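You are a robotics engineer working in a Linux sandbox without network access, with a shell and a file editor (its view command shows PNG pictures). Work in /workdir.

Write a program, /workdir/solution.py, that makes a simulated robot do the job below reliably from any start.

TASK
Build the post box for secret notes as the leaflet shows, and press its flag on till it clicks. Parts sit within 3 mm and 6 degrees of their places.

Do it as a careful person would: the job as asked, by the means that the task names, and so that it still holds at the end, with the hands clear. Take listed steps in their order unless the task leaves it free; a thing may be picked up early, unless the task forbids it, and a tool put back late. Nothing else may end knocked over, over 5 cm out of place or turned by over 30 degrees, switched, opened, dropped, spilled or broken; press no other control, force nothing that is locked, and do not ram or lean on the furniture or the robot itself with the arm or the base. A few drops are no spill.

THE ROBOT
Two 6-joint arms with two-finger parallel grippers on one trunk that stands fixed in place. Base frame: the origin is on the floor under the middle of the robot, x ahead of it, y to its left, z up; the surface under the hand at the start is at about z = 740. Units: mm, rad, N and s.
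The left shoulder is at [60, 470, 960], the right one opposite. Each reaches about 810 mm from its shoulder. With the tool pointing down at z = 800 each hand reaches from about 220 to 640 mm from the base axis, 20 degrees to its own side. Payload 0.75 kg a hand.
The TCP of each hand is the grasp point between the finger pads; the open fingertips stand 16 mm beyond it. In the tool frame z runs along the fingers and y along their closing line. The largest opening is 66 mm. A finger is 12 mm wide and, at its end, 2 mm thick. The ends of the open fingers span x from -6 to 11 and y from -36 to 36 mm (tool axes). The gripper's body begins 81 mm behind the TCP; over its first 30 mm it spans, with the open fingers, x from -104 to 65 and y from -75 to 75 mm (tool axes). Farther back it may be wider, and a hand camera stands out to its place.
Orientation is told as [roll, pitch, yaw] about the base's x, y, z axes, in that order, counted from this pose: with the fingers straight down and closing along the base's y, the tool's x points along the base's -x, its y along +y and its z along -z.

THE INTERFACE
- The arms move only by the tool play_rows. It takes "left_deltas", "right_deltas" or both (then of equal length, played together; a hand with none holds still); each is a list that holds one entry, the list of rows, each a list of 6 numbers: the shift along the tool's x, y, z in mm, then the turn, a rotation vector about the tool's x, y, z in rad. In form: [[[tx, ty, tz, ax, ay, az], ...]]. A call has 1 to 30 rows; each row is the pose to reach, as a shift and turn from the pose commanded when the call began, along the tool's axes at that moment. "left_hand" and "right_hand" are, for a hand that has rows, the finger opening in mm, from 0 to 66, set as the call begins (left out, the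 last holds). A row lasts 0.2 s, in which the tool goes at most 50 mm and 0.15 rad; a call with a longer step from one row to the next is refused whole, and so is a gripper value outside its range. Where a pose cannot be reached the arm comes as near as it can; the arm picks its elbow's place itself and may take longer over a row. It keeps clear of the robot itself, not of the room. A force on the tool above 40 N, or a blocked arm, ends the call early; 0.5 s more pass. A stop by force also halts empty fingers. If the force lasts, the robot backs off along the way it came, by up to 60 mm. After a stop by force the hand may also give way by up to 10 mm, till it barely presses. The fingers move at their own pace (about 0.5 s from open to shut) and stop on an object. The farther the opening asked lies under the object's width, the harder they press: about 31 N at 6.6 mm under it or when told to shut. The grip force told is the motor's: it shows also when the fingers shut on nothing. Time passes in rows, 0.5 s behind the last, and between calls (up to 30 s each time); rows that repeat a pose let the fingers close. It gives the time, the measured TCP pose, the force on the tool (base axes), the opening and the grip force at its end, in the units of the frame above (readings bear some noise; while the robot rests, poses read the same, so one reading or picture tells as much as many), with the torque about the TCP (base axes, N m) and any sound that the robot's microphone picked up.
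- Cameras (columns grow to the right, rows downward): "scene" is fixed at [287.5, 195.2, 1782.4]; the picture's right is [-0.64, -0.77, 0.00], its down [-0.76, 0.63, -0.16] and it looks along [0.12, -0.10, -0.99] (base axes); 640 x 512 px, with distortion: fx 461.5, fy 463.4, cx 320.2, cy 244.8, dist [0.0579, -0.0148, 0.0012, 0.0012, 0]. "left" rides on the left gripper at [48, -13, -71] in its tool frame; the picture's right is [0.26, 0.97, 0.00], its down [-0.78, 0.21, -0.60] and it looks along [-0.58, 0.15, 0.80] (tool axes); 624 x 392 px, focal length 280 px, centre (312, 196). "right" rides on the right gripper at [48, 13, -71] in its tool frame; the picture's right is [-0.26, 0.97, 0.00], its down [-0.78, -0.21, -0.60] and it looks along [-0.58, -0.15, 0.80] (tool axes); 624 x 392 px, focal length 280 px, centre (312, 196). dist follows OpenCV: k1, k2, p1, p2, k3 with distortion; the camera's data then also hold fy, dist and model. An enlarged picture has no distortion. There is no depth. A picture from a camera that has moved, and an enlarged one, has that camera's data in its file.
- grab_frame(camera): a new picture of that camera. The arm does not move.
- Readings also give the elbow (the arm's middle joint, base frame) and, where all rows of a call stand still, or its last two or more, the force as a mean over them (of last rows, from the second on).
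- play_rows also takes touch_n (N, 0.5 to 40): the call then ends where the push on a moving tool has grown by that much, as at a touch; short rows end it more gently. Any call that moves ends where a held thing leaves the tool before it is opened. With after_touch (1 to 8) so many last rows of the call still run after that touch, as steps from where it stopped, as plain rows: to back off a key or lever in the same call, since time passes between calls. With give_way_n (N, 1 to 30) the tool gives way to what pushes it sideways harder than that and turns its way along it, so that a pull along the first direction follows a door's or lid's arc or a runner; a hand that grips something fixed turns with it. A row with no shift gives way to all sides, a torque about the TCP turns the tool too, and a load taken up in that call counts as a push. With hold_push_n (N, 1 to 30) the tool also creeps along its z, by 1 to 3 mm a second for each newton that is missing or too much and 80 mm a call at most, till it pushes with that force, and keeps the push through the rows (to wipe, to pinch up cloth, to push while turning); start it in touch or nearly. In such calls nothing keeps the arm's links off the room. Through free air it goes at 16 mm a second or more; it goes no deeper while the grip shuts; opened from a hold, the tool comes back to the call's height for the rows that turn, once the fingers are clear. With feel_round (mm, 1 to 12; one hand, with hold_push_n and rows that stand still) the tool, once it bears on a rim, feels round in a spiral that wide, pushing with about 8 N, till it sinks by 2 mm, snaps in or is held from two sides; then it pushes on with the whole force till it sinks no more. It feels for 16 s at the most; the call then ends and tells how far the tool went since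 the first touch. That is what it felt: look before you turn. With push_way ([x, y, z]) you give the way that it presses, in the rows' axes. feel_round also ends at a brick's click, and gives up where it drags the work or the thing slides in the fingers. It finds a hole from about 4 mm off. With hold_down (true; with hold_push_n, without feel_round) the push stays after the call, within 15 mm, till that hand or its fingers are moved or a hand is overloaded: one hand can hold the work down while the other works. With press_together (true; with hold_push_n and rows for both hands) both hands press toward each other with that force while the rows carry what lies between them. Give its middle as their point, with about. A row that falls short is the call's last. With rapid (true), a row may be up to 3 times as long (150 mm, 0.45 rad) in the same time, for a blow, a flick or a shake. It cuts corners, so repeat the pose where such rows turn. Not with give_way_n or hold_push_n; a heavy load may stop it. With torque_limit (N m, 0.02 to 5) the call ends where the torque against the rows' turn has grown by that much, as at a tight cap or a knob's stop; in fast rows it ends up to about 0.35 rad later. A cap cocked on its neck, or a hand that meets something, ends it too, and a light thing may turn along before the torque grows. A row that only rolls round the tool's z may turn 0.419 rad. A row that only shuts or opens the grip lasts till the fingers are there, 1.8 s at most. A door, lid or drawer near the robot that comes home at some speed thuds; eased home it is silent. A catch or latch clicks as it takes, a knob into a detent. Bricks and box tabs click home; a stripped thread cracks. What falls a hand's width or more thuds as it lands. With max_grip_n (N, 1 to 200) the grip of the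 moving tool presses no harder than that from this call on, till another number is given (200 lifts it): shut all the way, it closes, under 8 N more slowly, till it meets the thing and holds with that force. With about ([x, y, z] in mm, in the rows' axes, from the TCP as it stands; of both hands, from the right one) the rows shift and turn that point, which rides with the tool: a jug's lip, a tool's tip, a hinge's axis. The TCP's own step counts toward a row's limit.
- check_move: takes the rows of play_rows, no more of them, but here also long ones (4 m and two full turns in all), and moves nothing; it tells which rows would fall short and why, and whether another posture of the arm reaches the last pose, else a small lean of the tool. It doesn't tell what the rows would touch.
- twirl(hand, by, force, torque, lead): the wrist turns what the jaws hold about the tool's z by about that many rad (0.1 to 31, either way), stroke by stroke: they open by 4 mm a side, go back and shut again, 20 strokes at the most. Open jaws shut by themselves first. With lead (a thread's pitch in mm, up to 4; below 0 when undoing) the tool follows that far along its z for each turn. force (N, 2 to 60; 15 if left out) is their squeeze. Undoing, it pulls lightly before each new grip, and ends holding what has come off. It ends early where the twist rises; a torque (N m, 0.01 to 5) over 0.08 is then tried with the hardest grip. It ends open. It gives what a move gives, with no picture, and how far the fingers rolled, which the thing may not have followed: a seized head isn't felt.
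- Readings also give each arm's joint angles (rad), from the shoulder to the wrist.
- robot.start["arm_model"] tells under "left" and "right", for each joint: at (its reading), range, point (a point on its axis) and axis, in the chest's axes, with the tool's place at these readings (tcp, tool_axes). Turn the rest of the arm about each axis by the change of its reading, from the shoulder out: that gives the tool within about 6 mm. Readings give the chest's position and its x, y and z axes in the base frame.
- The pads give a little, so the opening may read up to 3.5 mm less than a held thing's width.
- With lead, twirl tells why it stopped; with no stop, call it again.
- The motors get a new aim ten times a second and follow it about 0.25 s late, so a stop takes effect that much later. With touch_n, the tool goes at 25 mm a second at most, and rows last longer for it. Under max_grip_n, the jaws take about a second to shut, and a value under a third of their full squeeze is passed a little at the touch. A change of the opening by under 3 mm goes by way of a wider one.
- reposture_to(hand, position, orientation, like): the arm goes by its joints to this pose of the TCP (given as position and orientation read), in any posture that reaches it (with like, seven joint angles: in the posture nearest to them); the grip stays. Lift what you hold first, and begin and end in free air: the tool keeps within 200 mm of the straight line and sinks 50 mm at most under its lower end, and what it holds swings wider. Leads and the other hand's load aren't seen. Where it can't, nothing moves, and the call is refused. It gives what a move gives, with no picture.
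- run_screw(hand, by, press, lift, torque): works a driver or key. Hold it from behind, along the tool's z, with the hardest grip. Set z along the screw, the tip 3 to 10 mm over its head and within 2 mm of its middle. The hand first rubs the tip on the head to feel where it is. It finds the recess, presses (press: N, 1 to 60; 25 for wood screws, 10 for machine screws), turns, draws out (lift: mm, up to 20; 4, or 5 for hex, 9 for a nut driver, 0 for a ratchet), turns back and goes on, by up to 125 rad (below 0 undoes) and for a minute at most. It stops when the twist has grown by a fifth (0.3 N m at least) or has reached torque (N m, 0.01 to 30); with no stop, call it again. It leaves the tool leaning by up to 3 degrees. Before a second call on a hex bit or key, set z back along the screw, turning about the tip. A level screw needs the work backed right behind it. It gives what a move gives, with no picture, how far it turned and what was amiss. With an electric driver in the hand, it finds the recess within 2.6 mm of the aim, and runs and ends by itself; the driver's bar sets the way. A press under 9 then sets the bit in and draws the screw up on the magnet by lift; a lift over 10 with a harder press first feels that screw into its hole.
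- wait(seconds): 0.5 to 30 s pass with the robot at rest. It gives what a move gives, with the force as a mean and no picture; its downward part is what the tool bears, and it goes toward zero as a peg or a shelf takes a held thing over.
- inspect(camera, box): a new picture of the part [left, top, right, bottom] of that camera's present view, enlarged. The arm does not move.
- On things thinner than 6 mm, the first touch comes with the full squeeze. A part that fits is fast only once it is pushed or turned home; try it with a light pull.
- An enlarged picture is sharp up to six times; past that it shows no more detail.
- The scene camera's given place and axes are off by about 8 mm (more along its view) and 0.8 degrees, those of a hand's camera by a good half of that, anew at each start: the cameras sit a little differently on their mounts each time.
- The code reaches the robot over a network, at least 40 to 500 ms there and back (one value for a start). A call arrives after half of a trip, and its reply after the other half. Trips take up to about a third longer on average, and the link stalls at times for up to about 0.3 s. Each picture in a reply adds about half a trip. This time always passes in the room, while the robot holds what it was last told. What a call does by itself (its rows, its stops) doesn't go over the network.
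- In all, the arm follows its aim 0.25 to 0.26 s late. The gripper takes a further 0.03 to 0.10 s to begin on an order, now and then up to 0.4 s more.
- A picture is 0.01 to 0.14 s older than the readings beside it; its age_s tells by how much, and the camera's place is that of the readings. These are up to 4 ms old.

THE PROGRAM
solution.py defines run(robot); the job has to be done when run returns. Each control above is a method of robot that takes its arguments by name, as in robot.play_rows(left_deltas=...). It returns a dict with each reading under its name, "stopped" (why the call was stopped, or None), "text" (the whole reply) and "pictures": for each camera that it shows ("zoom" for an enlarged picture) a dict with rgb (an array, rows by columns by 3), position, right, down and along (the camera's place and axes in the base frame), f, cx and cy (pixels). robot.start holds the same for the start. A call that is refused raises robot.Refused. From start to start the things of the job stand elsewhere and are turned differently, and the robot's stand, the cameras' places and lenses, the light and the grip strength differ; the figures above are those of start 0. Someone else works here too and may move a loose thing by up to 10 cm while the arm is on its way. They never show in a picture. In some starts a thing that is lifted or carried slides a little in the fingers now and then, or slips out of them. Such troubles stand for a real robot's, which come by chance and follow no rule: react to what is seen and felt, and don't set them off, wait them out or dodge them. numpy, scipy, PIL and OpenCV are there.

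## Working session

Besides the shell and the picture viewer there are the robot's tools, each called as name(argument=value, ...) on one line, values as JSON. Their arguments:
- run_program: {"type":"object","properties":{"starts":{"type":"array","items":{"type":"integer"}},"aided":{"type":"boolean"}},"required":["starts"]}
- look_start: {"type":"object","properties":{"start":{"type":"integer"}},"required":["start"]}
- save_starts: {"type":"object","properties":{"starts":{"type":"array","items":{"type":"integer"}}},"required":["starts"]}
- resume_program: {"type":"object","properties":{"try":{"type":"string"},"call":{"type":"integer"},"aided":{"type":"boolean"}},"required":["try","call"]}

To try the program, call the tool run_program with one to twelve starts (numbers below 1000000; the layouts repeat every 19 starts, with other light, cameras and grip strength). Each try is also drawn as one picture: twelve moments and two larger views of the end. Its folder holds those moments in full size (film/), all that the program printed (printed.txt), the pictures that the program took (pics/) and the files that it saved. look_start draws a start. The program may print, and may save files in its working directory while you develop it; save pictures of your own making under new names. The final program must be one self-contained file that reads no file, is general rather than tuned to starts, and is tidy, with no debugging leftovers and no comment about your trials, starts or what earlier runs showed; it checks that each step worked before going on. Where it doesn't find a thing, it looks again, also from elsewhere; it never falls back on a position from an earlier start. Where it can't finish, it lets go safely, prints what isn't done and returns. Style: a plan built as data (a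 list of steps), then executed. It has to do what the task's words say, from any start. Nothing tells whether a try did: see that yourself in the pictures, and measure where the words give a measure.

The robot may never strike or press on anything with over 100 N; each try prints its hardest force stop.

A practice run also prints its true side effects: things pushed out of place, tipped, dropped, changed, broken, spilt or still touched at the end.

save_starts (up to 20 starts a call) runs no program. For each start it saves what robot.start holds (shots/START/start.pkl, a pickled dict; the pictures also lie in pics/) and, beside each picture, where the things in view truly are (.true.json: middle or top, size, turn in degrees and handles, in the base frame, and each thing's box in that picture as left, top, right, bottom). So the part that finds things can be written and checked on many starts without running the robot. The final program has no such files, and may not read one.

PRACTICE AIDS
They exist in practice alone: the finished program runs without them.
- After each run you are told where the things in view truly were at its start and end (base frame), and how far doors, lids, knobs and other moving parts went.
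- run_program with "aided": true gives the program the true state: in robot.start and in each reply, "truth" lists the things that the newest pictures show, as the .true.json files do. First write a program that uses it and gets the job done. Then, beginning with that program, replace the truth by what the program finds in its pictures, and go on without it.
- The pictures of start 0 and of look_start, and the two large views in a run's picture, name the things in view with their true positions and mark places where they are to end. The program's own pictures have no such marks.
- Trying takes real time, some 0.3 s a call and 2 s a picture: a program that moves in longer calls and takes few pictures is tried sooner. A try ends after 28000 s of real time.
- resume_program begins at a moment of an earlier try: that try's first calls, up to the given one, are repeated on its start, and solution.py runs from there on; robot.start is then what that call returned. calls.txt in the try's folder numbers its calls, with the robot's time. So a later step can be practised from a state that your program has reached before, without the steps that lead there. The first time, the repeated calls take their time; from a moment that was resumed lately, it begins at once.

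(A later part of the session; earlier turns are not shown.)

```bash
cd /workdir/dev; cat src/60_table.py
```

```text
# ---------------------------------------------------------------- the table

def note(*words):
    pass


def seat_priors(parts):
    """The play that parts have in their holders."""
    play = {"post": ((0.25, 0.25, 0.15), (0.008, 0.008, 0.012)), "rack": ((0.4, 0.8, 0.2), (0.003, 0.02, 0.005))}
    return [Prior(part, *play.get(part.kind, play.get(part.holder.kind, ((0.8, 0.8, 0.4), 0.01))),
                  part.holder, part.seat) for part in parts]


class Table:
    """What is known of the things on the table, and what the arms can do with them."""

    def __init__(self, arms):
        self.arms = arms
        self.things, self.fixtures, self.base = [], [PLATFORM], None
        self.clutter = np.zeros((0, 2))  # spots that aren't bare table, besides the things
        self.edge = 0.0  # where the table begins
        self.setbacks, self.dice = 0, np.random.default_rng(0)

    def whim(self):
        """A little to add to a cost, so that a new try after a setback goes another way."""
        return self.dice.uniform(0, 0.5 * self.setbacks)

    @property
    def free_arms(self):
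        return [arm for arm in self.arms if not arm.load]

    @property
    def standing(self):
        """The things that rest on the table itself."""
        return [thing for thing in self.things if not thing.holder and all(arm.load is not thing for arm in self.arms)]

    def group(self, body):
        """The base or rack that a body belongs to, or the body itself, followed by all that sits in it."""
        root = body.holder or body
        return [root] + [thing for thing in self.things if thing.holder is root]

    @property
    def box(self):
        return self.group(self.base)

    def loose(self, kind):
        return [thing for thing in self.things if thing.kind == kind and not thing.home]

    def besides(self, *bodies):
        return [body for body in self.things + self.fixtures if body not in bodies]

    def put(self, body, frame):
        """Notes that a body, with all that sits in it, is now at this frame."""
        body.frame = frame
        for member in self.group(body)[1:]:
            member.frame = frame @ member.seat

    def near_clutter(self, frame, opening):
        """Whether a hand at this frame comes low over something on the table whose height isn't known."""
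        corners, spots = apply(frame, hand_shape(opening).points), self.clutter[self.clutter[:, 0] > self.edge + 12]
        return bool((norm(corners[corners[:, 2] < TABLE + 60, None, :2] - spots, axis=2) < 22).any())

    def open_seats(self, kind):
        filled = [thing.seat[:3, 3] for thing in self.things if thing.home]
        return [seat for seat in SEATS[kind] if all(norm(seat[0][:3, 3] - place) > 5 for place in filled)]

    def ways(self, kind):
        """The arms, parts and grasps with which a loose part of this kind is held, or else can be picked up."""
        held = [(arm, arm.load, arm.grasp.at(inv(arm.grip))) for arm in self.arms if arm.load]
        askew = [part for part in self.loose(kind) if part.holder is self.base]
        return [way for way in held if way[1].kind == kind] or [
            (arm, part, grasp) for part in askew or self.loose(kind)
            for arm, grasp in takings(self.free_arms, part, self.besides(part))]

    def choose(self, kind, ways):
        """The cost, arm, part, grasp and seat for the next part of this kind.
        The hardest of the handy seats comes first, and the parts that hem the base in."""
        choices = []
        for seat in self.open_seats(kind):
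            options = [(seating_cost(arm, grasp, kind, self.base.frame @ frame, self.besides(part)),
                        arm, part, grasp, frame) for arm, part, grasp in ways for frame in seat]
            options.sort(key=lambda o: o[0] + norm(o[2].position - self.base.position) / 500 + self.whim())
            choices += options[:1]
        return min(choices, key=lambda choice: choice[0] if choice[0] > HANDY else -choice[0], default=(np.inf,))

    def building_costs(self, places, kind):
        """How awkward it is to finish the box with the base at each of the places; the next kind counts double."""
        total = np.zeros(len(places))
        for later in filter(self.loose, SEATS):
            if later == "flag":
                ways = list(itertools.product(self.arms, GRASPS[later]))
            else:
                ways = [(arm, grasp) for arm in self.arms for grasp in GRASPS[later]
                        if any(arm.reaches(part.frame @ grasp.frame, 8) for part in self.loose(later))]
                ways = [(arm, arm.grasp.at(inv(arm.grip))) for arm in self.arms
                        if arm.load and arm.load.kind == later != "post"] or ways
            lift = pose(UP * (DEPTH[later] + HOVER / 2))
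            for seat in SEATS[later] if later == "post" else self.open_seats(later):
                total += (0.5 if kind == "post" != later else 1.0) * reach_costs(
                    places, [(arm, grasp.cost, lift @ frame @ grasp.frame) for arm, grasp in ways for frame in seat])
        return total

    def choose_front(self, places, kind):
        """Makes the best side the base's front, as long as no wall is in. Gives the least building costs."""
        fronts = 1 if any(part.kind in WALLS for part in self.box) else 4
        turned = np.vstack([places + (0, 0, k * QUARTER) for k in range(fronts)])
        costs = self.building_costs(turned, kind).reshape(fronts, -1)
        way = FOUR_WAYS[costs[:, norm(places - place_of(self.base.frame), axis=1).argmin()].argmin()]
        self.base.frame = self.base.frame @ way
        for part in self.box[1:]:
            part.seat = inv(way) @ part.seat
        return costs.min(0)

    def handles(self):
        """The arms, parts and grasps by which the base might be slid: by a socket's rim or by a part in it."""
        grasps = [(self.base, grasp) for grasp in GRASPS["base"]]
        grasps += [(part, grasp.through(part.seat)) for part in self.box[1:] for grasp in GRASPS[part.kind]
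                   if grasp.cost < 1 and part.home]
        return [(arm, part, grasp) for arm in self.free_arms for part, grasp in grasps]

    def slide_path(self, kind, handy, stuck):
        """If the building gets much easier with the base elsewhere: the frames on the way there,
        and the parts that have to be cleared off it. Stuck parts are gone round."""
        here, steps = place_of(self.base.frame), np.array([12.5, 12.5, 0.2])
        low, high = (np.array([(305, -230, 0), (max(here[0] + 30, 560), 230, 0)]) - here) / steps
        cells = grid(*(np.arange(min(math.ceil(low[i]), 0), max(high[i], 0) + 0.1) for i in (0, 1)), np.arange(-4, 5))
        places, start = here + cells * steps, norm(cells, axis=1).argmin()
        costs, away = self.choose_front(places, kind), norm(cells * steps * (1, 1, 80), axis=1)
        grips = reach_costs(places, [(arm, grasp.cost, grasp.frame) for arm, _, grasp in self.handles()])
        tolls, crossed = np.where(grips < OUT_OF_REACH, (1 + grips / 4) / 400, np.inf), {}
        for thing in [None] + [thing for thing in self.standing if thing is not self.base]:
            gap = gaps(places, 62, self.clutter if thing is None else footprint(thing))
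            if thing is None or thing.kind == "rack":
                blocked = gap < np.minimum(gap[start] - 2 + 0.05 * away, 5)
                tolls += np.where(blocked, np.inf, np.maximum(18 - gap, 0) ** 2 / 12000)
            else:
                crossed[thing] = gap < np.minimum(gap[start] - 2 + 0.25 * away, 18)
                tolls += np.where(crossed[thing], np.inf if handy or thing in stuck else 1 / 120, 0)
        a, b = KDTree(cells).query_pairs(1.8, output_type="ndarray").T
        lengths = norm((places[a] - places[b]) * (1, 1, 80), axis=1) * np.minimum(tolls[a] + tolls[b], 100) / 2
        efforts, parents = dijkstra(coo_matrix((lengths, (a, b)), (len(cells),) * 2), False, start, True)
        totals = costs + efforts + 30 * tolls
        nodes = [totals.argmin()]
        if not totals[nodes[0]] < costs[start] - (2.0 if handy else 0.6) or \
                (handy and costs[nodes[0]] > costs.min() + 2.5):
            return [], []
        while nodes[0] != start:
            nodes.insert(0, parents[nodes[0]])
        path = gaussian_filter1d(np.pad(cells[nodes], ((3, 3), (0, 0)), "edge"), 1.3, axis=0, mode="nearest")
        return ([upright(*place) for place in place_of(self.base.frame) + path * steps],
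                [thing for thing in crossed if crossed[thing][nodes].any()])

    def best_handle(self, path):
        """The arm and grasp that take the base farthest along a path, and that part of the path."""
        others, options = self.besides(*self.box), []
        for arm, part, grasp in self.handles():
            if can_take(arm, self.base.frame, grasp, self.besides(part)):
                frames = list(itertools.takewhile(lambda frame: arm.reaches(frame @ grasp.frame, 2) and clearance(
                    frame @ grasp.frame, grasp.width, others) > 3, path))
                while frames and not can_take(arm, frames[-1], grasp, others):
                    frames.pop()
                if len(frames) > 5:
                    cost = grasp.cost + max(strain(norm(arm.wrist(frame @ grasp.frame))) for frame in frames)
                    options.append((cost + 4 * (1 - len(frames) / len(path)) + (len(frames) < len(path)),
                                    arm, grasp, frames))
        return min(options, key=lambda option: option[0] + self.whim())[1:] if options else None

    def in_the_way(self, part):
        """Whether a small part stands where the box is to be built, too near it to be picked up later."""
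        site = WORKSITE if self.loose("post") else self.base.position[:2]
        return norm(part.position[:2] - site) < 165

    def spare_place(self, arm, part, grasp, path=(), rest=np.eye(4)):
        """A free spot, off the base's path, where the arm can stand, or else rest, a part that it holds this way."""
        places = grid(np.arange(270, 600, 20), np.arange(-340, 350, 20), (0,))
        outlines = [footprint(thing) for thing in self.standing if thing is not part] + [self.clutter]
        outlines += [footprint(Body("base", frame))[::3] for frame in path[::2]]
        free = gaps(places, 0, np.vstack(outlines)) - norm(apply(rest, part.shape.corners[0])[:2])
        far = np.array([norm(places[:, :2] - each.shoulder[:2], axis=1) for each in self.arms])
        crowding = sum(np.maximum(200 - norm(places[:, :2] - site, axis=1), 0)
                       for site in (WORKSITE, self.base.position[:2], *(frame[:2, 3] for frame in path[-1:])))
        costs = np.abs(far.min(0) - 440) / 100 - np.minimum(free, 70) / 25 + crowding / 20 \
            + norm(places[:, :2] - part.position[:2], axis=1) / 400
        for frame in path:
            free = np.minimum(free, norm(places[:, :2] - frame[:2, 3], axis=1) - 62)
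        lift = max(2.6 - clearance(upright(0, 0, 0) @ rest @ grasp.frame, grasp.opening, []), 0)
        if lift > (6 if arm.load else 0):
            return None

        def awkwardness(frame):
            pointing_away = frame[:2, 2] @ (frame[:2, 3] - arm.shoulder[:2])
            return abs(norm(arm.wrist(frame @ grasp.frame)) - 400) + pointing_away

        for i in sorted(np.flatnonzero(free > 22), key=lambda i: costs[i])[:200]:
            frames = [upright(*places[i, :2], yaw) @ rest for yaw in np.arange(12) * np.pi / 6]
            for frame in sorted(frames, key=awkwardness):
                tool = shifted(frame @ grasp.frame, UP * lift)
                if all(arm.reaches(back, 8) and not self.near_clutter(back, grasp.opening)
                       and clearance(back, grasp.opening, self.besides(part)) > 2.5
                       for back in (tool, drawn_back(tool, 55), shifted(tool, UP * 60))):
                    return frame
        return None

    def resting_place(self, arm, part, grasp, path=()):
        """Where a part that is held this way can be put down: upright if that can be done, else on its side."""
        rests = [np.eye(4)] + [rest for rest in LYING.get(part.kind, []) if (rest @ grasp.frame)[2, 2] < -0.6]
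        frames = (self.spare_place(arm, part, grasp, path, rest) for rest in rests)
        return next((frame for frame in frames if frame is not None), None)

    def easiest(self, part):
        """The best few arms and grasps with which a part can be picked up."""
        def cost(arm, grasp):
            tool = part.frame @ grasp.frame
            return grasp.cost + strain(norm(arm.wrist(tool))) + 6 * self.near_clutter(tool, grasp.opening) + self.whim()

        return sorted(takings(self.free_arms, part, self.besides(part)), key=lambda way: cost(*way))[:20]

    def clearing(self, parts, path=()):
        """The arm, part and grasp with which one of the parts can be moved to a free spot."""
        ways = ((arm, part, grasp) for part in parts for arm, grasp in self.easiest(part))
        return next((way for way in ways if self.spare_place(*way, path) is not None), None)

    def righting(self, part):
        """The arm, part and grasp with which a fallen part can be stood up, or at least laid on a free spot."""
        for _ in range(2):
            for place, (arm, grasp) in itertools.product((self.spare_place, self.resting_place), self.easiest(part)):
                if place(arm, part, grasp) is not None:
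                    return arm, part, grasp
            if part.kind == "post":
                part.frame = part.frame @ END_FOR_END
        return None
```

```bash
cd /workdir/dev; cat src/70_survey.py
```

```text
# ---------------------------------------------------------------- finding things

AREA = np.stack(np.meshgrid(np.arange(200.0, 860, 4), np.arange(-420.0, 460, 4), indexing="ij"), -1)
AREA_CORNERS = grid((220, 780), (-380, 420), (TABLE,))
# How each thing looks from afar: its colour, half its width, its middle's height, and the turn that looks the same.
BLOBS = {"base": (WOOD, 60, 12, QUARTER), "rack": (WHITE, 55, 12, np.pi), "roof": (RED, 55, 12, QUARTER),
         "post": (WOOD, 10, 45, 2 * np.pi), "flag": (WHITE, 9, 9, 2 * np.pi)}
ENOUGH = {"base": 0.6, "rack": 0.5, "roof": 0.6, "post": 0.63, "flag": 0.58}  # share of its edges that must be seen
LOOSE = (20, 20, 15), (0.2, 0.2, 0.3)  # the spreads of a fallen part's pose
NOTCH = grid((6.5, 7.5, 8.5), (-1, 0, 1), (POST_HEIGHT,))
PENNANT = np.array([(0, y, 48 + z * (26 - y)) for y in (6, 10, 14, 18, 22) for z in (-0.2, 0, 0.2)])


def from_above(view, mask, height):
    """A mask of a picture as a map of the table, taking all that it shows to be at this height."""
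    pixels = view.project(np.dstack([AREA, np.full(AREA.shape[:2], TABLE + height)]))
    return mask[view.index(pixels)] & view.inside(pixels, 0)


def covered_by(view, bodies, margin):
    """The part of a picture that the bodies take up, with a margin in mm."""
    mask = np.zeros(view.robot.shape, np.uint8)
    for body in bodies:
        hull = cv2.convexHull(np.round(view.project(apply(body.frame, body.shape.points))).astype(np.int32))
        cv2.fillPoly(mask, [hull], 1)
        cv2.polylines(mask, [hull], True, 1, int(2 * margin * view.scale(body.middle)) + 1)
    return mask > 0


def facing(view, part):
    """The frame of a post or the flag, turned about its axis to where its grooves or its pennant are seen."""
    def notch(frame):
        spots = [view.project(apply(frame, NOTCH + (0, y, 0))) for y in (-5.5, 0, 5.5)]
        left, middle, right = np.log(view.sample(np.array(spots)).mean(1) + 20)
        return min(norm(middle - left), norm(middle - right), 0.6)

    def pennant(frame):
        spots = view.index(view.project(apply(frame, PENNANT)))
        return view.masks[YELLOW][spots].mean() + 0.3 * view.masks[WOOD][spots].mean()

    if part.kind == "post":
        frames = [part.frame @ way for way in FOUR_WAYS]
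        notches = np.array([notch(frame) for frame in frames])
        scores = notches + np.roll(notches, -1)
    else:
        frames = [part.frame @ pose(rotation=spin(angle)) for angle in np.arange(120) * np.pi / 60]
        scores = gaussian_filter1d([pennant(frame) for frame in frames], 1.5, mode="wrap")
    return frames[scores.argmax()] if scores.max() > scores[0] + 0.15 else part.frame


def variants(part):
    """Poses that a fallen part might have instead: tipped up or down, and rolled about its axis."""
    across = unit(np.cross(part.frame[:3, 2] + (1e-6, 0, 0), UP))
    return [about(part.middle, across * tip) @ part.frame @ way for tip in (0, -0.2, 0.2, -0.45, 0.45)
            for way in FOUR_WAYS[:4 if part.kind == "post" else 1]]


class Lookout(Table):
    """Gets the arms about and finds the things with the cameras."""

    def __init__(self, robot):
        super().__init__([Arm(robot, name) for name in ("left", "right")])
        self.arms[0].partner, self.arms[1].partner = self.arms[::-1]
        self.scene = Eye(robot, "scene")

    def travel(self, arm, goal, opening=None):
        floor = max(thing.corners[:, 2].max() for thing in self.things + [PLATFORM] if thing is not arm.load) + 22
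        arm.follow(arm.route(goal, floor), opening=opening)

    def park(self, arm, azimuth=0.0):
        rest = pose(arm.shoulder + spin(azimuth) @ (240, 0, 40), spin(azimuth) @ DOWNWARD)
        if norm(arm.tool[:3, 3] - rest[:3, 3]) > 40:
            self.travel(arm, rest)

    def clear_the_view(self):
        """Parks the arms where they hide least of the table from the scene camera."""
        eye = self.scene.camera[:3, 3]

        def aside(arm, azimuth):
            hand = arm.shoulder + grid((0,), (0,), (40, 140, 240, 300)) + spin(azimuth)[:, 0] * 240
            shadow = eye + (hand - eye) * (TABLE - eye[2]) / np.minimum(hand[:, 2:] - eye[2], -20)
            return min((np.abs(shadow[:, :2] - (470, 20)) - (240, 340)).max(1).min(), 100)

        for arm in self.arms:
            self.park(arm, max((0.0, -1.4 * arm.side), key=lambda azimuth: aside(arm, azimuth)))

    def outlooks(self):
        """The cameras to search with, each brought to its place when its turn comes."""
        self.clear_the_view()
        yield self.scene
        for across, elevation in ((0, 1.0), (170, 1.15), (-120, 0.85)):
            for arm in self.free_arms:
                target = np.array([450, across * arm.side, TABLE])
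                toward = target - arm.shoulder
                self.park(arm.partner)
                self.travel(arm, arm.viewpoint(target, 400, math.atan2(toward[1], toward[0]), elevation), opening=OPEN)
                yield arm

    def locate(self, view, root, guesses, reach, others, spreads):
        """Fits a thing, with all that sits in it, to a view. The guessed frames are first slid by up to reach mm."""
        group, best = self.group(root), None

        def slid(frame, reach):
            self.put(root, frame)
            shift, merit = slide(view, [Contour(view, body, others) for body in group], reach * view.scale(root.middle))
            return merit, shifted(frame, view.at_height(view.project(root.middle) + shift, root.middle[2]) - root.middle)

        def fitted(reaches):
            prior = Prior(root, *spreads, pivot=pose(root.shape.middle, root.frame[:3, :3].T))
            return Fit([view], group, [prior, *seat_priors(group[1:])], others, reaches)

        for _, frame in sorted((slid(guess, reach) for guess in guesses), key=lambda entry: -entry[0])[:5]:
            self.put(root, slid(frame, 8)[1])
            fit = fitted((12, 8, 6, 4, 3, 2))
            if root.kind in ("post", "flag") and tilt_of(root.frame) < 0.3:
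                root.frame = facing(view, root)
                fit = fitted((8, 5, 3, 2))
            if best is None or fit.evidence > best[0]:
                best = fit.evidence, fit, [body.frame for body in group]
            if best[0] > 0.78:
                break
        for body, frame in zip(group, best[2]):
            body.frame = frame
        return best[1]

    def sight(self, eye, root, guesses, reach, others):
        """Takes a close picture of a thing near the guessed frames and stands it on the table where it is seen.
        Tells how well it is seen."""
        self.put(root, guesses[0])
        view = eye.picture(np.vstack([body.corners for body in self.group(root)]), reach + 10)
        fit = self.locate(view, root, guesses, reach, others, ((20, 20, 10), (0.02, 0.02, 0.3)))
        note(fit, "sight", eye.name, root.kind, root.position, np.degrees(yaw_of(root.frame)).round(1))
        self.put(root, upright(*view.at_height(view.project(root.position), TABLE)[:2], yaw_of(root.frame)))
        crowded = any(norm(root.position - other.position) < 0.9 * (BLOBS[root.kind][1] + BLOBS[other.kind][1])
                      for other in others if other.kind in BLOBS and not other.holder)
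        return 0.0 if crowded else fit.evidence

    def blobs(self, view, root, known):
        """The spots of the table where a picture shows the colours of a thing, apart from the known things."""
        colour, half, height, _ = BLOBS[root.kind]
        colours = [colour] + [part.shape.colour for part in self.group(root)[1:]]
        mask = view.masks[colours].any(0) & ~covered_by(view, known, 4)
        height = 45 if len(colours) > 1 else height
        filled = np.mean([from_above(view, mask, height * share) for share in (0.25, 0.6, 1, 1.4, 1.75)], 0) ** 2
        score = gaussian_filter(filled, half / 7) - 1.3 * gaussian_filter(filled, half / 2.5)
        for _ in range(5):
            spot = AREA[np.unravel_index(score.argmax(), score.shape)]
            if score.max() > 0.02:
                yield spot
            score[norm(AREA - spot, axis=2) < max(1.3 * half, 25)] = 0

    def seek(self, eye, view, root, known):
        """Searches a view of the table for a thing; tells whether it was found. A part that isn't plainly seen
        to stand is also sought as fallen, first round its last known place."""
        if root.kind not in BLOBS:
            return False
        (_, half, _, period), was = BLOBS[root.kind], root.frame
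        yaws = np.arange(-period / 2, period / 2, 1.0 if root.kind == "flag" else min(3.5 / half, 0.2)) + yaw_of(was)
        spots, best = list(self.blobs(view, root, known)), (ENOUGH[root.kind], was)
        for spot in spots:
            support = self.sight(eye, root, [upright(*spot, yaw) for yaw in yaws], 20 + half / 2, known)
            best = max(best, (support, root.frame), key=lambda entry: entry[0])
            if support > ENOUGH[root.kind] + 0.1:
                break
        if root.kind in LYING and was[0, 3] > 0:
            for spot, reach in [(was[:2, 3], 130)] + [(spot, 50) for spot in spots]:
                if best[0] < ENOUGH[root.kind] + 0.1:
                    support = self.sight_fallen(eye, root, spot, reach, known)
                    best = max(best, (support, root.frame), key=lambda entry: entry[0])
        self.put(root, best[1])
        return best[1] is not was

    def sight_fallen(self, eye, part, spot, reach, others):
        """Looks round a spot for a part that lies, or stands on something; tells how well it is seen."""
        guesses = [upright(*spot, yaw, TABLE + BASE_TOP) @ rest
                   for yaw in np.arange(32) * np.pi / 16 for rest in [np.eye(4), *LYING[part.kind]]]
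        view = eye.picture(grid(spot[:1], spot[1:], (TABLE, TABLE + 60)), reach + 40)
        self.locate(view, part, guesses, reach, others, LOOSE)
        fit = self.locate(eye.picture(part.corners, 25), part, variants(part), 12, others, LOOSE)
        note(fit, "fallen", eye.name, part.kind, part.middle, part.frame[:3, 2])
        return 0.0 if part.overlaps(others) else fit.evidence

    def look_at(self, arm, part, others, earlier=()):
        """Brings a hand's camera to where it has a good view of a part, unlike the earlier views."""
        points = apply(part.frame, part.shape.sparse)

        def drawbacks(frame):
            eye = (frame @ arm.mount)[:3, 3]
            alike = sum(unit(eye - part.middle) @ unit(view.camera.position - part.middle) for view in earlier)
            hidden = np.any([other.hides(points, eye, 0) for other in others], 0).mean()
            return 3 * hidden + 2 * alike + norm(eye - part.middle) / 400 - unit(eye - part.middle)[2] + self.whim() / 2

        self.park(arm.partner)
        self.travel(arm, min(self.viewpoints(arm, part.middle), key=drawbacks), OPEN)

    def study(self, part, others):
        """Measures a fallen part from two sides; tells whether it is there."""
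        arm, views, best = min(self.free_arms, key=lambda arm: norm(part.middle - arm.shoulder)), [], (0.0, part.frame)
        for _ in range(2):
            self.look_at(arm, part, others, views)
            views.append(arm.picture(part.corners, 35))
        others, second = [*others, arm.body()], views[1].camera.frame
        for first in views:
            views[1].camera.frame, part.frame = second, best[1]
            self.locate(first, part, variants(part), 25, others, LOOSE)
            priors = [Prior(part, 15, 0.3, pivot=pose(part.shape.middle)), Prior(views[1].camera, 1.5, 0.004)]
            fit = Fit(views, [part], priors, others, (12, 8, 6, 4, 3, 2), [[part]], 15)
            note(fit, "study", part.kind, part.middle, part.frame[:3, 2])
            merit = min(fit.evidence, *(fit.support(view=view) + 0.05 for view in views))
            best = max(best, (merit, part.frame), key=lambda entry: entry[0])
        part.frame = best[1]
        return best[0] > 0.55 and not part.overlaps(others)

    def name_walls(self, eye, rack):
        """Finds which wall stands in which slot of the rack; tells whether all four are there."""
        self.put(rack, upright(*rack.position[:2], wrap(yaw_of(rack.frame), np.pi)))
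        walls, kinds = self.group(rack)[1:], []
        view = eye.picture(np.vstack([body.corners for body in (rack, *walls)]), 15)
        for wall in walls:
            points = apply(wall.frame, grid((0,), np.arange(-28, 29, 4), (55, 62, 68, 72, 74)))
            spots = view.index(view.project(points))
            kinds.append(max(WALLS, key=lambda kind: view.masks[SHAPES[kind].colour][spots].mean()))
        note("walls", kinds)
        if sorted(kinds) != sorted([*WALLS, "blue wall"]):
            return False
        for wall, kind in zip(walls, kinds):
            wall.kind, wall.shape = kind, SHAPES[kind]
        return True

    def map_clutter(self, view):
        """Notes what else lies on the table. What lies far off is taken to lean back from its front edge."""
        bare = view.masks[GREEN] | covered_by(view, self.things, 8)
        taken = cv2.morphologyEx(from_above(view, ~bare, 0).astype(np.uint8), cv2.MORPH_OPEN, np.ones((4, 4))) > 0
        self.clutter = AREA[::3, ::3][taken[::3, ::3]]
        self.edge = AREA[np.argmax(taken.mean(1) < 0.5), 0, 0]
        deep = cv2.morphologyEx(taken.astype(np.uint8), cv2.MORPH_OPEN, np.ones((15, 10))) > 0
        boxes = []
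        for strip in range(0, AREA.shape[1], 12):
            spots = AREA[100:, strip:strip + 12][deep[100:, strip:strip + 12]]
            if len(spots):
                (x, low), high = spots.min(0), spots[:, 1].max()
                boxes += [((x + back, low, TABLE), (x + 200, high, TABLE + top))
                          for back, top in ((0, 50), (25, 110), (60, 280))]
        self.fixtures = [PLATFORM] + ([Body("stand", np.eye(4), block_shape(boxes))] if boxes else [])
        note("clutter", view, taken, self)
        note("edge", self.edge)

    def survey(self):
        """Makes sure where all things on the table are: first from the scene camera, then from the hands."""
        missing = self.standing

        def known():
            return [thing for thing in self.things if (thing.holder or thing) not in missing]

        for eye in self.outlooks():
            for root in [root for root in missing if root.seen and not root.fallen]:
                was = root.frame
                others = [thing for thing in self.besides(*self.group(root), *self.fixtures) if (thing.holder or thing).seen]
                if self.sight(eye, root, [was], 14, others) > ENOUGH[root.kind]:
                    missing.remove(root)
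                else:
                    self.put(root, was)
            view, fallen = eye.picture(AREA_CORNERS, 20) if missing or eye is self.scene else None, {}
            for root in list(missing):
                was = root.frame
                unnamed = any(part.kind == "wall" for part in self.group(root))
                if self.seek(eye, view, root, known()) and (not unnamed or self.name_walls(eye, root)):
                    root.seen = True
                    missing.remove(root)
                    fallen.update({root: was} if root.fallen else {})
            if eye is self.scene:
                self.map_clutter(view)
            for part, was in fallen.items():
                if not self.study(part, [thing for thing in known() if thing is not part]):
                    part.frame = was
                    missing.append(part)
                elif part.kind == "post":
                    part.frame = min(part.frame, part.frame @ END_FOR_END, key=lambda foot: norm((foot - was)[:2, 3]))
                    note("foot", was[:3, 3], part.position, apply(part.frame, UP * 90))
            if not missing:
                return
        raise Trouble("can't find the " + " and the ".join(root.kind for root in missing))

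    def find_parts(self):
        self.things = [Body(kind, upright(0, 0, 0)) for kind in ("base", "rack", "roof", *["post"] * 4, "flag")]
        self.base, rack = self.things[:2]
        for seat in RACK_SEATS:
            self.things.append(Body("wall", rack.frame @ seat))
            self.things[-1].holder, self.things[-1].seat = rack, seat
        self.survey()

    def viewpoints(self, arm, target):
        """The frames from which an arm's camera can look at a point."""
        toward = target - arm.shoulder
        frames = [arm.viewpoint(target, distance, math.atan2(toward[1], toward[0]) + swing, elevation)
                  for distance, swing, elevation in grid((220, 260, 300, 350), np.linspace(-1.5, 1.5, 11),
                                                         np.linspace(0.55, 1.15, 5))]
        frames = [frame for frame in frames if arm.reaches(frame, 12) and arm.lowest(frame) > TABLE + 125
                  and clearance(frame, OPEN, self.fixtures) > 40]
        if not frames:
            raise Trouble("no place to look from")
        return frames

    def postures(self, arm):
        """Seven very different postures from which an arm's camera sees the base."""
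        frames = self.viewpoints(arm, self.base.middle)
        joints = np.array([arm.inverse(frame) for frame in frames]) * (1, 1, 1, 1, 1, 0.5)
        chosen = [norm(joints - joints.mean(0), axis=1).argmin()]
        while len(chosen) < 7:
            chosen.append(norm(joints[:, None] - joints[chosen], axis=2).min(1).argmax())
        return [frames[i] for i in chosen[:1] + sorted(chosen[1:], key=lambda i: joints[i, 5])]

    def tune_arms(self):
        """Calibrates the arms and their cameras on the base, and brings the scene camera in line with them."""
        found, sightings, misfits = self.base.frame, [], []
        self.clear_the_view()
        in_scene = self.sight(self.scene, self.base, [found], 30, self.besides(self.base, *self.fixtures)) > 0.4
        first = self.base.frame = self.base.frame if in_scene else found
        start = {body: body.frame for body in self.things}
        for arm in self.arms:
            self.park(arm.partner)
            for frame in self.postures(arm):
                self.travel(arm, frame)
                view = arm.picture(self.base.corners, 45 if sum(s.arm is arm for s in sightings) < 2 else 15)
                prior = Prior(view.camera, 20, 0.08)
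                aim_camera(view, [self.base], self.things, 55, np.arange(-2, 3) * 0.04, (-0.06, 0, 0.06))
                fit = Fit([view], [self.base], [prior], self.things, (10, 7, 5, 4, 3, 2, 2))
                if fit.support() > 0.5:
                    sightings.append(Sighting(arm, self.base, fit, view))
                    misfits = calibrate(self.arms, sightings)
                    for body, was in start.items():
                        body.frame = self.base.frame @ inv(first) @ was
                else:
                    note(fit, "cal")
        note("misfits", misfits, self.base.position, np.degrees(yaw_of(self.base.frame)))
        tuned = self.base.frame
        if in_scene:
            self.scene.mount = tuned @ inv(first) @ self.scene.mount
        self.survey()
        if norm(difference(self.base.frame, tuned) * (1, 1, 1, 0, 0, 100)) > 4:
            raise Trouble("the base has been moved")
        if any(sum(s.arm is arm and misfit < 4 for s, misfit in zip(sightings, misfits)) < 5 for arm in self.arms):
            raise Trouble("the hands' cameras don't agree on the base")
```

```bash
cd /workdir/dev; cat src/80_job.py src/90_run.py
```

```text
# ---------------------------------------------------------------- the job

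class Job(Lookout):
    """The steps that build the box."""

    # picking up and putting down

    def spot(self, arm, part):
        """Looks at a part from the hand, if need be again from farther back, and corrects its pose.
        Tells whether it is there."""
        root, was = part.holder or part, (part.holder or part).frame
        spreads = (10, 10, 1), (0.004, 0.004, 0.05 if part.kind == "flag" else 0.15)
        guesses = [nudged(was, np.array([x, y, 0, 0, 0, yaw]))
                   for x, y, yaw in grid((0, -12, 12), (0, -12, 12), (0, -0.05, 0.05))]
        for back in (0, 70):
            if back:
                arm.move(arm.raised(drawn_back(arm.tool, back), TABLE))
            view = arm.picture(np.vstack([body.corners for body in self.group(part)]), 25)
            fit = self.locate(view, root, guesses, 10, [*self.things, arm.body()], spreads)
            note(fit, "spot", round(fit.support([part]), 2), part.position, np.degrees(wrap(yaw_of(root.frame) - yaw_of(was))).round(1))
            if min(fit.support(), fit.support([part])) > 0.5:
                return True
            self.put(root, was)
        return False

    def seize(self, arm, part, grasp):
        """Closes the fingers on a part."""
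        self.park(arm.partner)
        self.travel(arm, drawn_back(part.frame @ grasp.frame, STANDOFF), opening=OPEN)
        if not self.spot(arm, part):
            raise Trouble(f"the {part.kind} is not where it was")
        tool = part.frame @ grasp.frame
        if norm(rotvec(tool[:3, :3].T @ arm.tool[:3, :3])) > 0.3 or not arm.reaches(tool, -4):
            raise Trouble(f"the {part.kind} doesn't stand as it seemed to")
        arm.grasp = grasp
        if part.kind == "base" and grasp.pinch[2, 3] < BASE_TOP:
            arm.move(shifted(tool, UP * 30), 10, opening=grasp.opening)
            arm.settle(shifted(tool, UP * 30), 2.0)
            arm.plumb(-6, 1.0)
            for height in (20, 16, 13, 10, 5, 0):
                if arm.tool[2, 3] > tool[2, 3] + height:
                    arm.sink(shifted(tool, UP * height), (0, 0, 16))
        else:
            arm.move(drawn_back(tool, 50), opening=grasp.opening)
            arm.settle(drawn_back(tool, 42), 1.5)
            arm.move(tool, 4)
            arm.settle(tool, (1.0, 1.0, 1.3), tries=4 * (norm(arm.tool[:3, 3] - tool[:3, 3]) < 7))
        note(arm, "down", tool)
        if norm(arm.tool[:3, 3] - tool[:3, 3]) > 5.5:
            raise Trouble(f"the fingers met something at the {part.kind}")
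        arm.fingers(0)
        note(arm, "closed", tool)
        if abs(arm.width - grasp.width + 1) > min(3.5, grasp.width / 2):
            raise Trouble(f"the fingers missed the {part.kind}")
        slip = difference(inv(arm.tool) @ part.frame @ grasp.pinch, inv(grasp.frame) @ grasp.pinch)
        arm.grip = nudged(inv(grasp.frame) @ grasp.pinch, slip * (1, 0, 1, 0, 1, 0)) @ inv(grasp.pinch)
        arm.opening = grasp.width

    def pick(self, arm, part, grasp):
        self.seize(arm, part, grasp)
        arm.load, arm.clicked, part.holder = part, False, None
        arm.move(shifted(arm.tool, UP * 25), 6)

    def let_go(self, arm):
        """Opens the fingers and draws them back."""
        arm.load = None
        arm.fingers(arm.grasp.opening)
        arm.move(drawn_back(arm.tool, 55), 6)
        arm.grasp = None

    def put_down(self, arm, path=()):
        """Puts the held part on a free spot, off the base's path."""
        part, grasp = arm.load, arm.grasp.at(inv(arm.grip))
        frame = self.resting_place(arm, part, grasp, path)
        if frame is None:
            hanging = pose(rotation=DOWNWARD) @ arm.grip
            rest = shifted(hanging, -UP * apply(hanging, part.shape.points)[:, 2].min())
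            frame = self.spare_place(arm, part, grasp, (), rest)
        if frame is None:
            raise Trouble(f"no room to put the {part.kind} down")

        def offset():
            return part.middle - apply(frame, part.shape.middle)

        self.park(arm.partner)
        self.travel(arm, shifted(frame, UP * 28) @ inv(arm.grip))
        arm.settle(shifted(frame, UP * 23) @ inv(arm.grip), 3.0)
        arm.plumb(12 - offset()[2], 1.5)
        idle = arm.force[2]
        for _ in range(12):
            if offset()[2] < -6 or arm.force[2] > idle + (2.5 if offset()[2] < 3 else 6):
                break
            arm.plumb(-2.5, 0.5)
            note(arm, "put", None, offset())
        part.frame = shifted(frame, offset() * (1, 1, 0))
        self.let_go(arm)
        self.look_at(arm, part, self.besides(part))
        if not self.spot(arm, part):
            raise Trouble(f"the {part.kind} doesn't stand where it was put")
        part.frame = shifted(part.frame, UP * (frame[2, 3] - part.position[2]))

    def stand_up(self):
        """Stands fallen parts up again, as far as they can be reached."""
        for part in self.standing * 2:
            way = self.righting(part) if part.kind in LYING and part.fallen else None
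            if way:
                note("righting", way[0].name, part.kind, way[2].pinch[:3, 3], np.degrees(np.arccos(-way[2].frame[2, 2])).round())
                self.pick(*way)
                self.put_down(way[0])

    def move_aside(self, parts, path=()):
        """Moves one of the parts to where it is out of the way and easily taken; tells whether it could."""
        way = self.clearing(parts, path)
        if way:
            self.pick(*way)
            self.put_down(way[0], path)
        return bool(way)

    def slide_base(self, arm, grasp, path):
        """Draws the base along a path, the gripped spot lifted a little."""
        note("slide", arm.name, place_of(path[0]), place_of(path[-1]), grasp.pinch[:3, 3], round(grasp.cost, 2))
        self.seize(arm, self.base, grasp)
        grip = inv(upright(*place_of(self.base.frame))) @ arm.tool
        tools = [arm.tool] + [shifted(frame @ grip, UP * 3) for frame in (upright(*place_of(self.base.frame)), *path[3:])]
        arm.follow([step for start, end in itertools.pairwise(tools) for step in line(start, end, 3)])
        arm.settle(path[-1] @ grip, 3.0)
        note(arm, "slid", path[-1] @ grip)
        self.put(self.base, upright(*place_of(arm.tool @ inv(grip))))
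        self.let_go(arm)
        arm.fingers(OPEN)
        if not self.spot(arm, self.base):
            raise Trouble("the base did not come along")

    def make_room(self, kind):
        """Clears the flag away and slides the base as needed; gives the choice for the next part of this kind."""
        self.lay_down(kind)
        if kind not in ("roof", "flag") and len(self.free_arms) == 2:
            self.move_aside([flag for flag in self.loose("flag") if self.in_the_way(flag)])
        stuck, choice = [], self.choose(kind, self.ways(kind))
        for _ in range(10 * (kind != "flag")):
            path, blockers = self.slide_path(kind, choice[0] <= HANDY, stuck)
            handle = self.best_handle(path) if path and not blockers else None
            if handle:
                self.slide_base(*handle)
            elif blockers and not self.move_aside(blockers, path):
                stuck += blockers
            choice = self.choose(kind, self.ways(kind))
            if not handle and not blockers:
                break
        if choice[0] > 2 and kind not in WALLS:
            holders = [arm for arm in self.arms if arm.load]
            if holders:
                self.put_down(holders[0])
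            else:
                self.move_aside(self.loose(kind))
            choice = self.choose(kind, self.ways(kind))
        if choice[0] == np.inf:
            raise Trouble(f"no way to bring the {kind} to its seat")
        return choice

    # putting in

    def target(self, kind, seat):
        """Where a seat is, going by the parts that it enters."""
        holders = [thing for thing in self.box[1:] if thing.kind == ("roof" if kind == "flag" else "post")]
        if kind == "post":
            return self.base.frame @ seat
        if kind in WALLS:
            holders = sorted(holders, key=lambda post: norm(post.seat[:3, 3] - seat[:3, 3]))[:2]
        top = (0, 0, KNOB_TOP if kind == "flag" else POST_HEIGHT)
        ideal = np.array([apply(self.base.frame @ holder.seat, top) for holder in holders])
        actual = np.array([apply(holder.frame, top) for holder in holders])
        arms = ideal - ideal.mean(0)
        twist = np.cross(arms, actual - ideal)[:, 2].sum() / max((arms ** 2).sum(), 1)
        return nudged(self.base.frame @ seat, np.r_[(actual - ideal).mean(0), 0, 0, twist])

    def watch(self, arm, seat):
        """Brings the other hand's camera to where it sees the held part enter its seat."""
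        watcher, kind = arm.partner, arm.load.kind
        target = self.base.frame @ seat
        mouth = apply(target, np.c_[rectangle(*np.add(FOOT[kind], 5)), np.full(4, DEPTH[kind] + 1)])
        hands = [arm.body(), arm.body(target @ inv(arm.grip))]
        middle = mouth.mean(0) + UP * (0 if kind in ("roof", "flag") else 20)
        toward = middle - watcher.shoulder
        radial, own = math.atan2(toward[1], toward[0]), yaw_of(arm.tool @ pose(rotation=DOWNWARD))
        ranked = []
        for azimuth, elevation, distance in grid(radial + np.linspace(-1.5, 1.5, 17), (0.3, 0.45, 0.6, 0.75, 0.9),
                                                 (230, 270, 320)):
            frame = watcher.viewpoint(middle, distance, azimuth, elevation)
            if watcher.reaches(frame, 5):
                eye, hidden = (frame @ watcher.mount)[:3, 3], np.zeros(len(mouth), bool)
                for body in self.besides(arm.load) + hands[:1]:
                    hidden |= body.hides(mouth, eye, -0.5)
                if kind in WALLS:
                    angle = abs(abs(wrap(azimuth - yaw_of(target) + QUARTER, np.pi)) - 0.4)
                else:
                    angle = 0.4 * abs(math.cos(azimuth - own))
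                ranked.append((3 * hidden.mean() + distance / 300 + angle + 0.1 * abs(azimuth - radial)
                               + 2 * abs(elevation - {"roof": 0.3, "flag": 0.45}.get(kind, 0.7)), frame))
        for _, frame in sorted(ranked, key=lambda entry: entry[0] + self.whim()):
            if clearance(frame, OPEN, self.besides() + hands) > 25:
                self.travel(watcher, frame, opening=OPEN)
                watcher.seen_mount = watcher.mount
                return
        raise Trouble("no place to watch from")

    def resting(self, shift):
        """The prior of the base: it lies on the table, about where it was."""
        return Prior(self.base, (shift, shift, 1.5), (0.008, 0.008, 0.03), frame=upright(*place_of(self.base.frame)))

    def gauge(self, arm, search=5.0):
        """Measures the held part and the box together, from both hands."""
        part, watcher, box = arm.load, arm.partner, self.box
        points = np.vstack([body.corners for body in (part, *box)])
        views = [arm.picture(points, 5 + search), watcher.picture(points, 5 + search)]
        camera, start, best = views[1].camera, {body: body.frame for body in (part, *box)}, None
        others = [*self.things, arm.body(), watcher.body()]
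        twists = {"roof": (0.03, 0.08, 0.05), "flag": (0.008, 0.08, 0.008)}.get(part.kind, (0.012, 0.08, 0.012))
        for search, swing in [(search, 0), (14, 0), (14, 0.15), (14, -0.15), (20, 0.3), (20, -0.3), (30, 0)]:
            for body, frame in start.items():
                body.frame = frame
            camera.frame = watcher.tool @ watcher.seen_mount
            part.frame = about(apply(part.frame, arm.grasp.pinch[:3, 3]), arm.tool[:3, 1] * swing) @ part.frame
            priors = [self.resting(3 + search), Prior(camera, 4, 0.008),
                      Prior(part, (2, 1, 2), twists, pivot=arm.grasp.pinch), *seat_priors(box[1:])]
            fit = Fit(views, [part, *box], priors, others, (7, 5, 3, 2), [box, [part]], search)
            merit = min(fit.support([part]), fit.support([part], views[1]) + 0.1, fit.support(box)) - abs(swing) / 4
            if best is None or merit > best[0]:
                best = merit, fit, {body: body.frame for body in (camera, *start)}
            if merit > 0.6:
                break
        for body, frame in (best[2] if best[0] > 0.35 else start).items():
            body.frame = frame
        note(best[1], "gauge", part, box, swing, search)
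        if best[0] <= 0.35:
            raise Trouble(f"can't make out the {part.kind} at the box")
        watcher.seen_mount, arm.grip = inv(watcher.tool) @ camera.frame, inv(arm.tool) @ part.frame

    def offset(self, part, seat):
        """How far a part is from its seat, in the seat's axes."""
        return difference(inv(self.target(part.kind, seat)) @ part.frame, np.eye(4))

    def over(self, arm, seat, height):
        """The tool frame that holds the part this high over its seat."""
        return self.target(arm.load.kind, seat) @ pose((0, 0, height)) @ inv(arm.grip)

    def height(self, part, seat):
        """How far the highest corner of a part's foot is above its seat."""
        foot = np.c_[rectangle(*FOOT[part.kind]), np.zeros(4)]
        return apply(inv(self.target(part.kind, seat)) @ part.frame, foot)[:, 2].max()

    def descend(self, arm, seat, height, step=0.35):
        arm.sink(self.over(arm, seat, height), arm.grip[:3, 3], step)
        note(arm, "sink", self.offset(arm.load, seat))

    def enter(self, arm, seat):
        """Lines the held part up on a slow way down and tries it lightly in its seat; tells whether it went in."""
        part, depth = arm.load, DEPTH[arm.load.kind]
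        if not arm.trim.any() or np.abs(arm.trim).max() > 0.02 or tilt_of(part.frame) > 0.03:
            arm.move(self.over(arm, seat, depth + HOVER), 6)
            arm.settle(self.over(arm, seat, depth + HOVER), 2.0, arm.grip[:3, 3])
        arm.plumb(-6, 1.0)
        for height in (12, 9):
            self.descend(arm, seat, depth + height)
        self.gauge(arm)
        note(arm, "ready", self.offset(part, seat))
        for height in (6, 3.5, 1.5, -1.5, -4.5):
            if self.offset(part, seat)[2] > depth + height:
                self.descend(arm, seat, depth + height)
        self.gauge(arm)
        note(arm, "tried", self.offset(part, seat), self.height(part, seat).round(1))
        return arm.clicked or (self.height(part, seat) < depth - 2 and norm(self.offset(part, seat)[:2]) < 4)

    def press_home(self, arm, seat):
        """Lowers a part that has entered, with more force only where it resists; tells whether it got home.
        The flag is home when it clicks."""
        part, clicks = arm.load, arm.load.kind == "flag"
        for push in (5, 9, 15, 22, 28)[:4 + clicks]:
            for _ in range(15):
                height = self.offset(part, seat)[2]
                if arm.clicked if clicks else height < -2.5 or (height < 1.5 and arm.force[2] > 3.5) \
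                        or (height < 3 and arm.force[2] > 9 and part.kind != "roof"):
                    return True
                if arm.force[2] > push:
                    break
                if height > 10:
                    self.descend(arm, seat, max(height - 20, 6), 1.2)
                else:
                    self.descend(arm, seat, height - 3.5, 0.5)
            self.gauge(arm)
            note(arm, "pressed", self.offset(part, seat), self.height(part, seat).round(1))
            if norm(self.offset(part, seat)[:2]) > 4 or tilt_of(part.frame) > 0.08:
                break
        return False

    def insert(self, arm, seat):
        part, top = arm.load, DEPTH[arm.load.kind] + HOVER
        self.park(arm.partner)
        self.travel(arm, self.over(arm, seat, top))
        self.watch(arm, seat)
        self.gauge(arm, 12)
        for _ in range(15):
            if not all(arm.reaches(self.over(arm, seat, height), -4) for height in (0, top - HOVER / 2)):
                raise Trouble(f"the {part.kind} has turned in the fingers")
            if self.enter(arm, seat) and self.press_home(arm, seat):
                return
            arm.plumb(top - self.offset(part, seat)[2], 2)
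        raise Trouble(f"the {part.kind} won't go in")

    def examine(self, arm, part):
        """Looks the box over from both hands and makes sure that a part sits in its seat."""
        box, watcher = self.box, arm.partner
        points = np.vstack([body.corners for body in box])
        views = [arm.picture(points, 12), watcher.picture(points, 12)]
        views[1].camera.frame = watcher.tool @ watcher.seen_mount
        others = [*self.things, arm.body(), watcher.body()]
        rest = [body for body in box if body is not part]
        priors = [self.resting(10), Prior(views[1].camera, 4, 0.008), *seat_priors(rest[1:])]
        seated = Fit(views, box, priors + seat_priors([part]), others, (7, 5, 3, 2), [box], 10).support([part])
        frames = {body: body.frame for body in box}
        priors.append(Prior(part, 4, 0.06, self.base, part.seat))
        fit = Fit(views, box, priors, others, (9, 7, 5, 3, 2), [rest, [part]], 8)
        middle = pose(part.shape.middle)
        error = difference(inv(self.base.frame @ part.seat @ middle) @ part.frame @ middle, np.eye(4))
        note(fit, "examine", round(seated, 2), round(fit.support([part]), 2), error[:3], np.degrees(error[3:]))
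        near = (np.abs(error) < (2.5, 2.5, 2.0, 0.03, 0.03, 0.08)).all() and fit.support([part]) > 0.45
        part.home = arm.clicked or near or seated > max(fit.support([part]) - 0.03, 0.6)
        if not part.home:
            part.seat = inv(self.base.frame) @ part.frame
            raise Trouble(f"the {part.kind} doesn't sit right")
        for body, frame in frames.items():
            body.frame = frame

    def build_in(self, kind, count):
        """Sees to it that so many parts of a kind are in the box."""
        while sum(part.kind == kind and part.home for part in self.box) < count:
            cost, arm, part, grasp, seat = self.make_room(kind)
            note("build", arm.name, kind, round(float(cost), 2), part.position, seat[:3, 3], grasp.pinch[:3, 3], np.degrees(np.arccos(-grasp.frame[2, 2])).round())
            if not arm.load:
                self.pick(arm, part, grasp)
            self.insert(arm, seat)
            part.holder, part.seat, part.frame = self.base, seat, self.target(kind, seat)
            self.let_go(arm)
            self.examine(arm, part)

    # when things go wrong

    def back_off(self):
        """Takes the hands out of the work; a held part comes along."""
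        for arm in self.arms:
            if arm.load:
                arm.move(shifted(arm.tool, UP * max(TABLE + 125 - arm.load.position[2], 5)), 4)
            elif arm.grasp:
                self.let_go(arm)

    def recover(self):
        self.back_off()
        self.survey()
        self.stand_up()

    def hands_clear(self):
        self.back_off()
        for arm in self.arms:
            self.park(arm)

    def lay_down(self, kept=None):
        """Puts down what the hands hold, but for a part of the kept kind."""
        for arm in self.arms:
            if arm.load and arm.load.kind != kept:
                self.put_down(arm)


# ---------------------------------------------------------------- the plan

PLAN = [
    ("find the parts", Job.find_parts, ()),
    ("calibrate the arms on the base", Job.tune_arms, ()),
    ("stand the first post in the base", Job.build_in, ("post", 1)),
    ("stand the second post in the base", Job.build_in, ("post", 2)),
    ("stand the third post in the base", Job.build_in, ("post", 3)),
    ("stand the fourth post in the base", Job.build_in, ("post", 4)),
    ("slide the yellow wall in at the back", Job.build_in, ("yellow wall", 1)),
    ("slide the first blue wall in at a side", Job.build_in, ("blue wall", 1)),
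    ("slide the second blue wall in at the other side", Job.build_in, ("blue wall", 2)),
    ("slide the slotted wall in at the front", Job.build_in, ("red wall", 1)),
    ("put the roof on", Job.build_in, ("roof", 1)),
    ("press the flag on till it clicks", Job.build_in, ("flag", 1)),
    ("take the hands away", Job.hands_clear, ()),
]
GIVING_UP = [Job.back_off, Job.lay_down, Job.hands_clear]
ATTEMPTS = 8


def carry_out(job, troubles, title, action, arguments):
    """Does a step; after trouble it looks at the table anew and tries again. Tells whether the step got done."""
    for job.setbacks in range(ATTEMPTS):
        try:
            if job.setbacks:
                job.recover()
            action(job, *arguments)
            return True
        except troubles as trouble:
            print(f"{title}: {trouble}")
    return False


def run(robot):
    job, troubles = Job(robot), (Trouble, robot.Refused)
    for number, step in enumerate(PLAN):
        if not carry_out(job, troubles, *step):
            for action in GIVING_UP:
                with contextlib.suppress(*troubles):
                    action(job)
            print("Not done:", "; ".join(title for title, _, _ in PLAN[number:]))
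            return
    print("The post box is built.")
```

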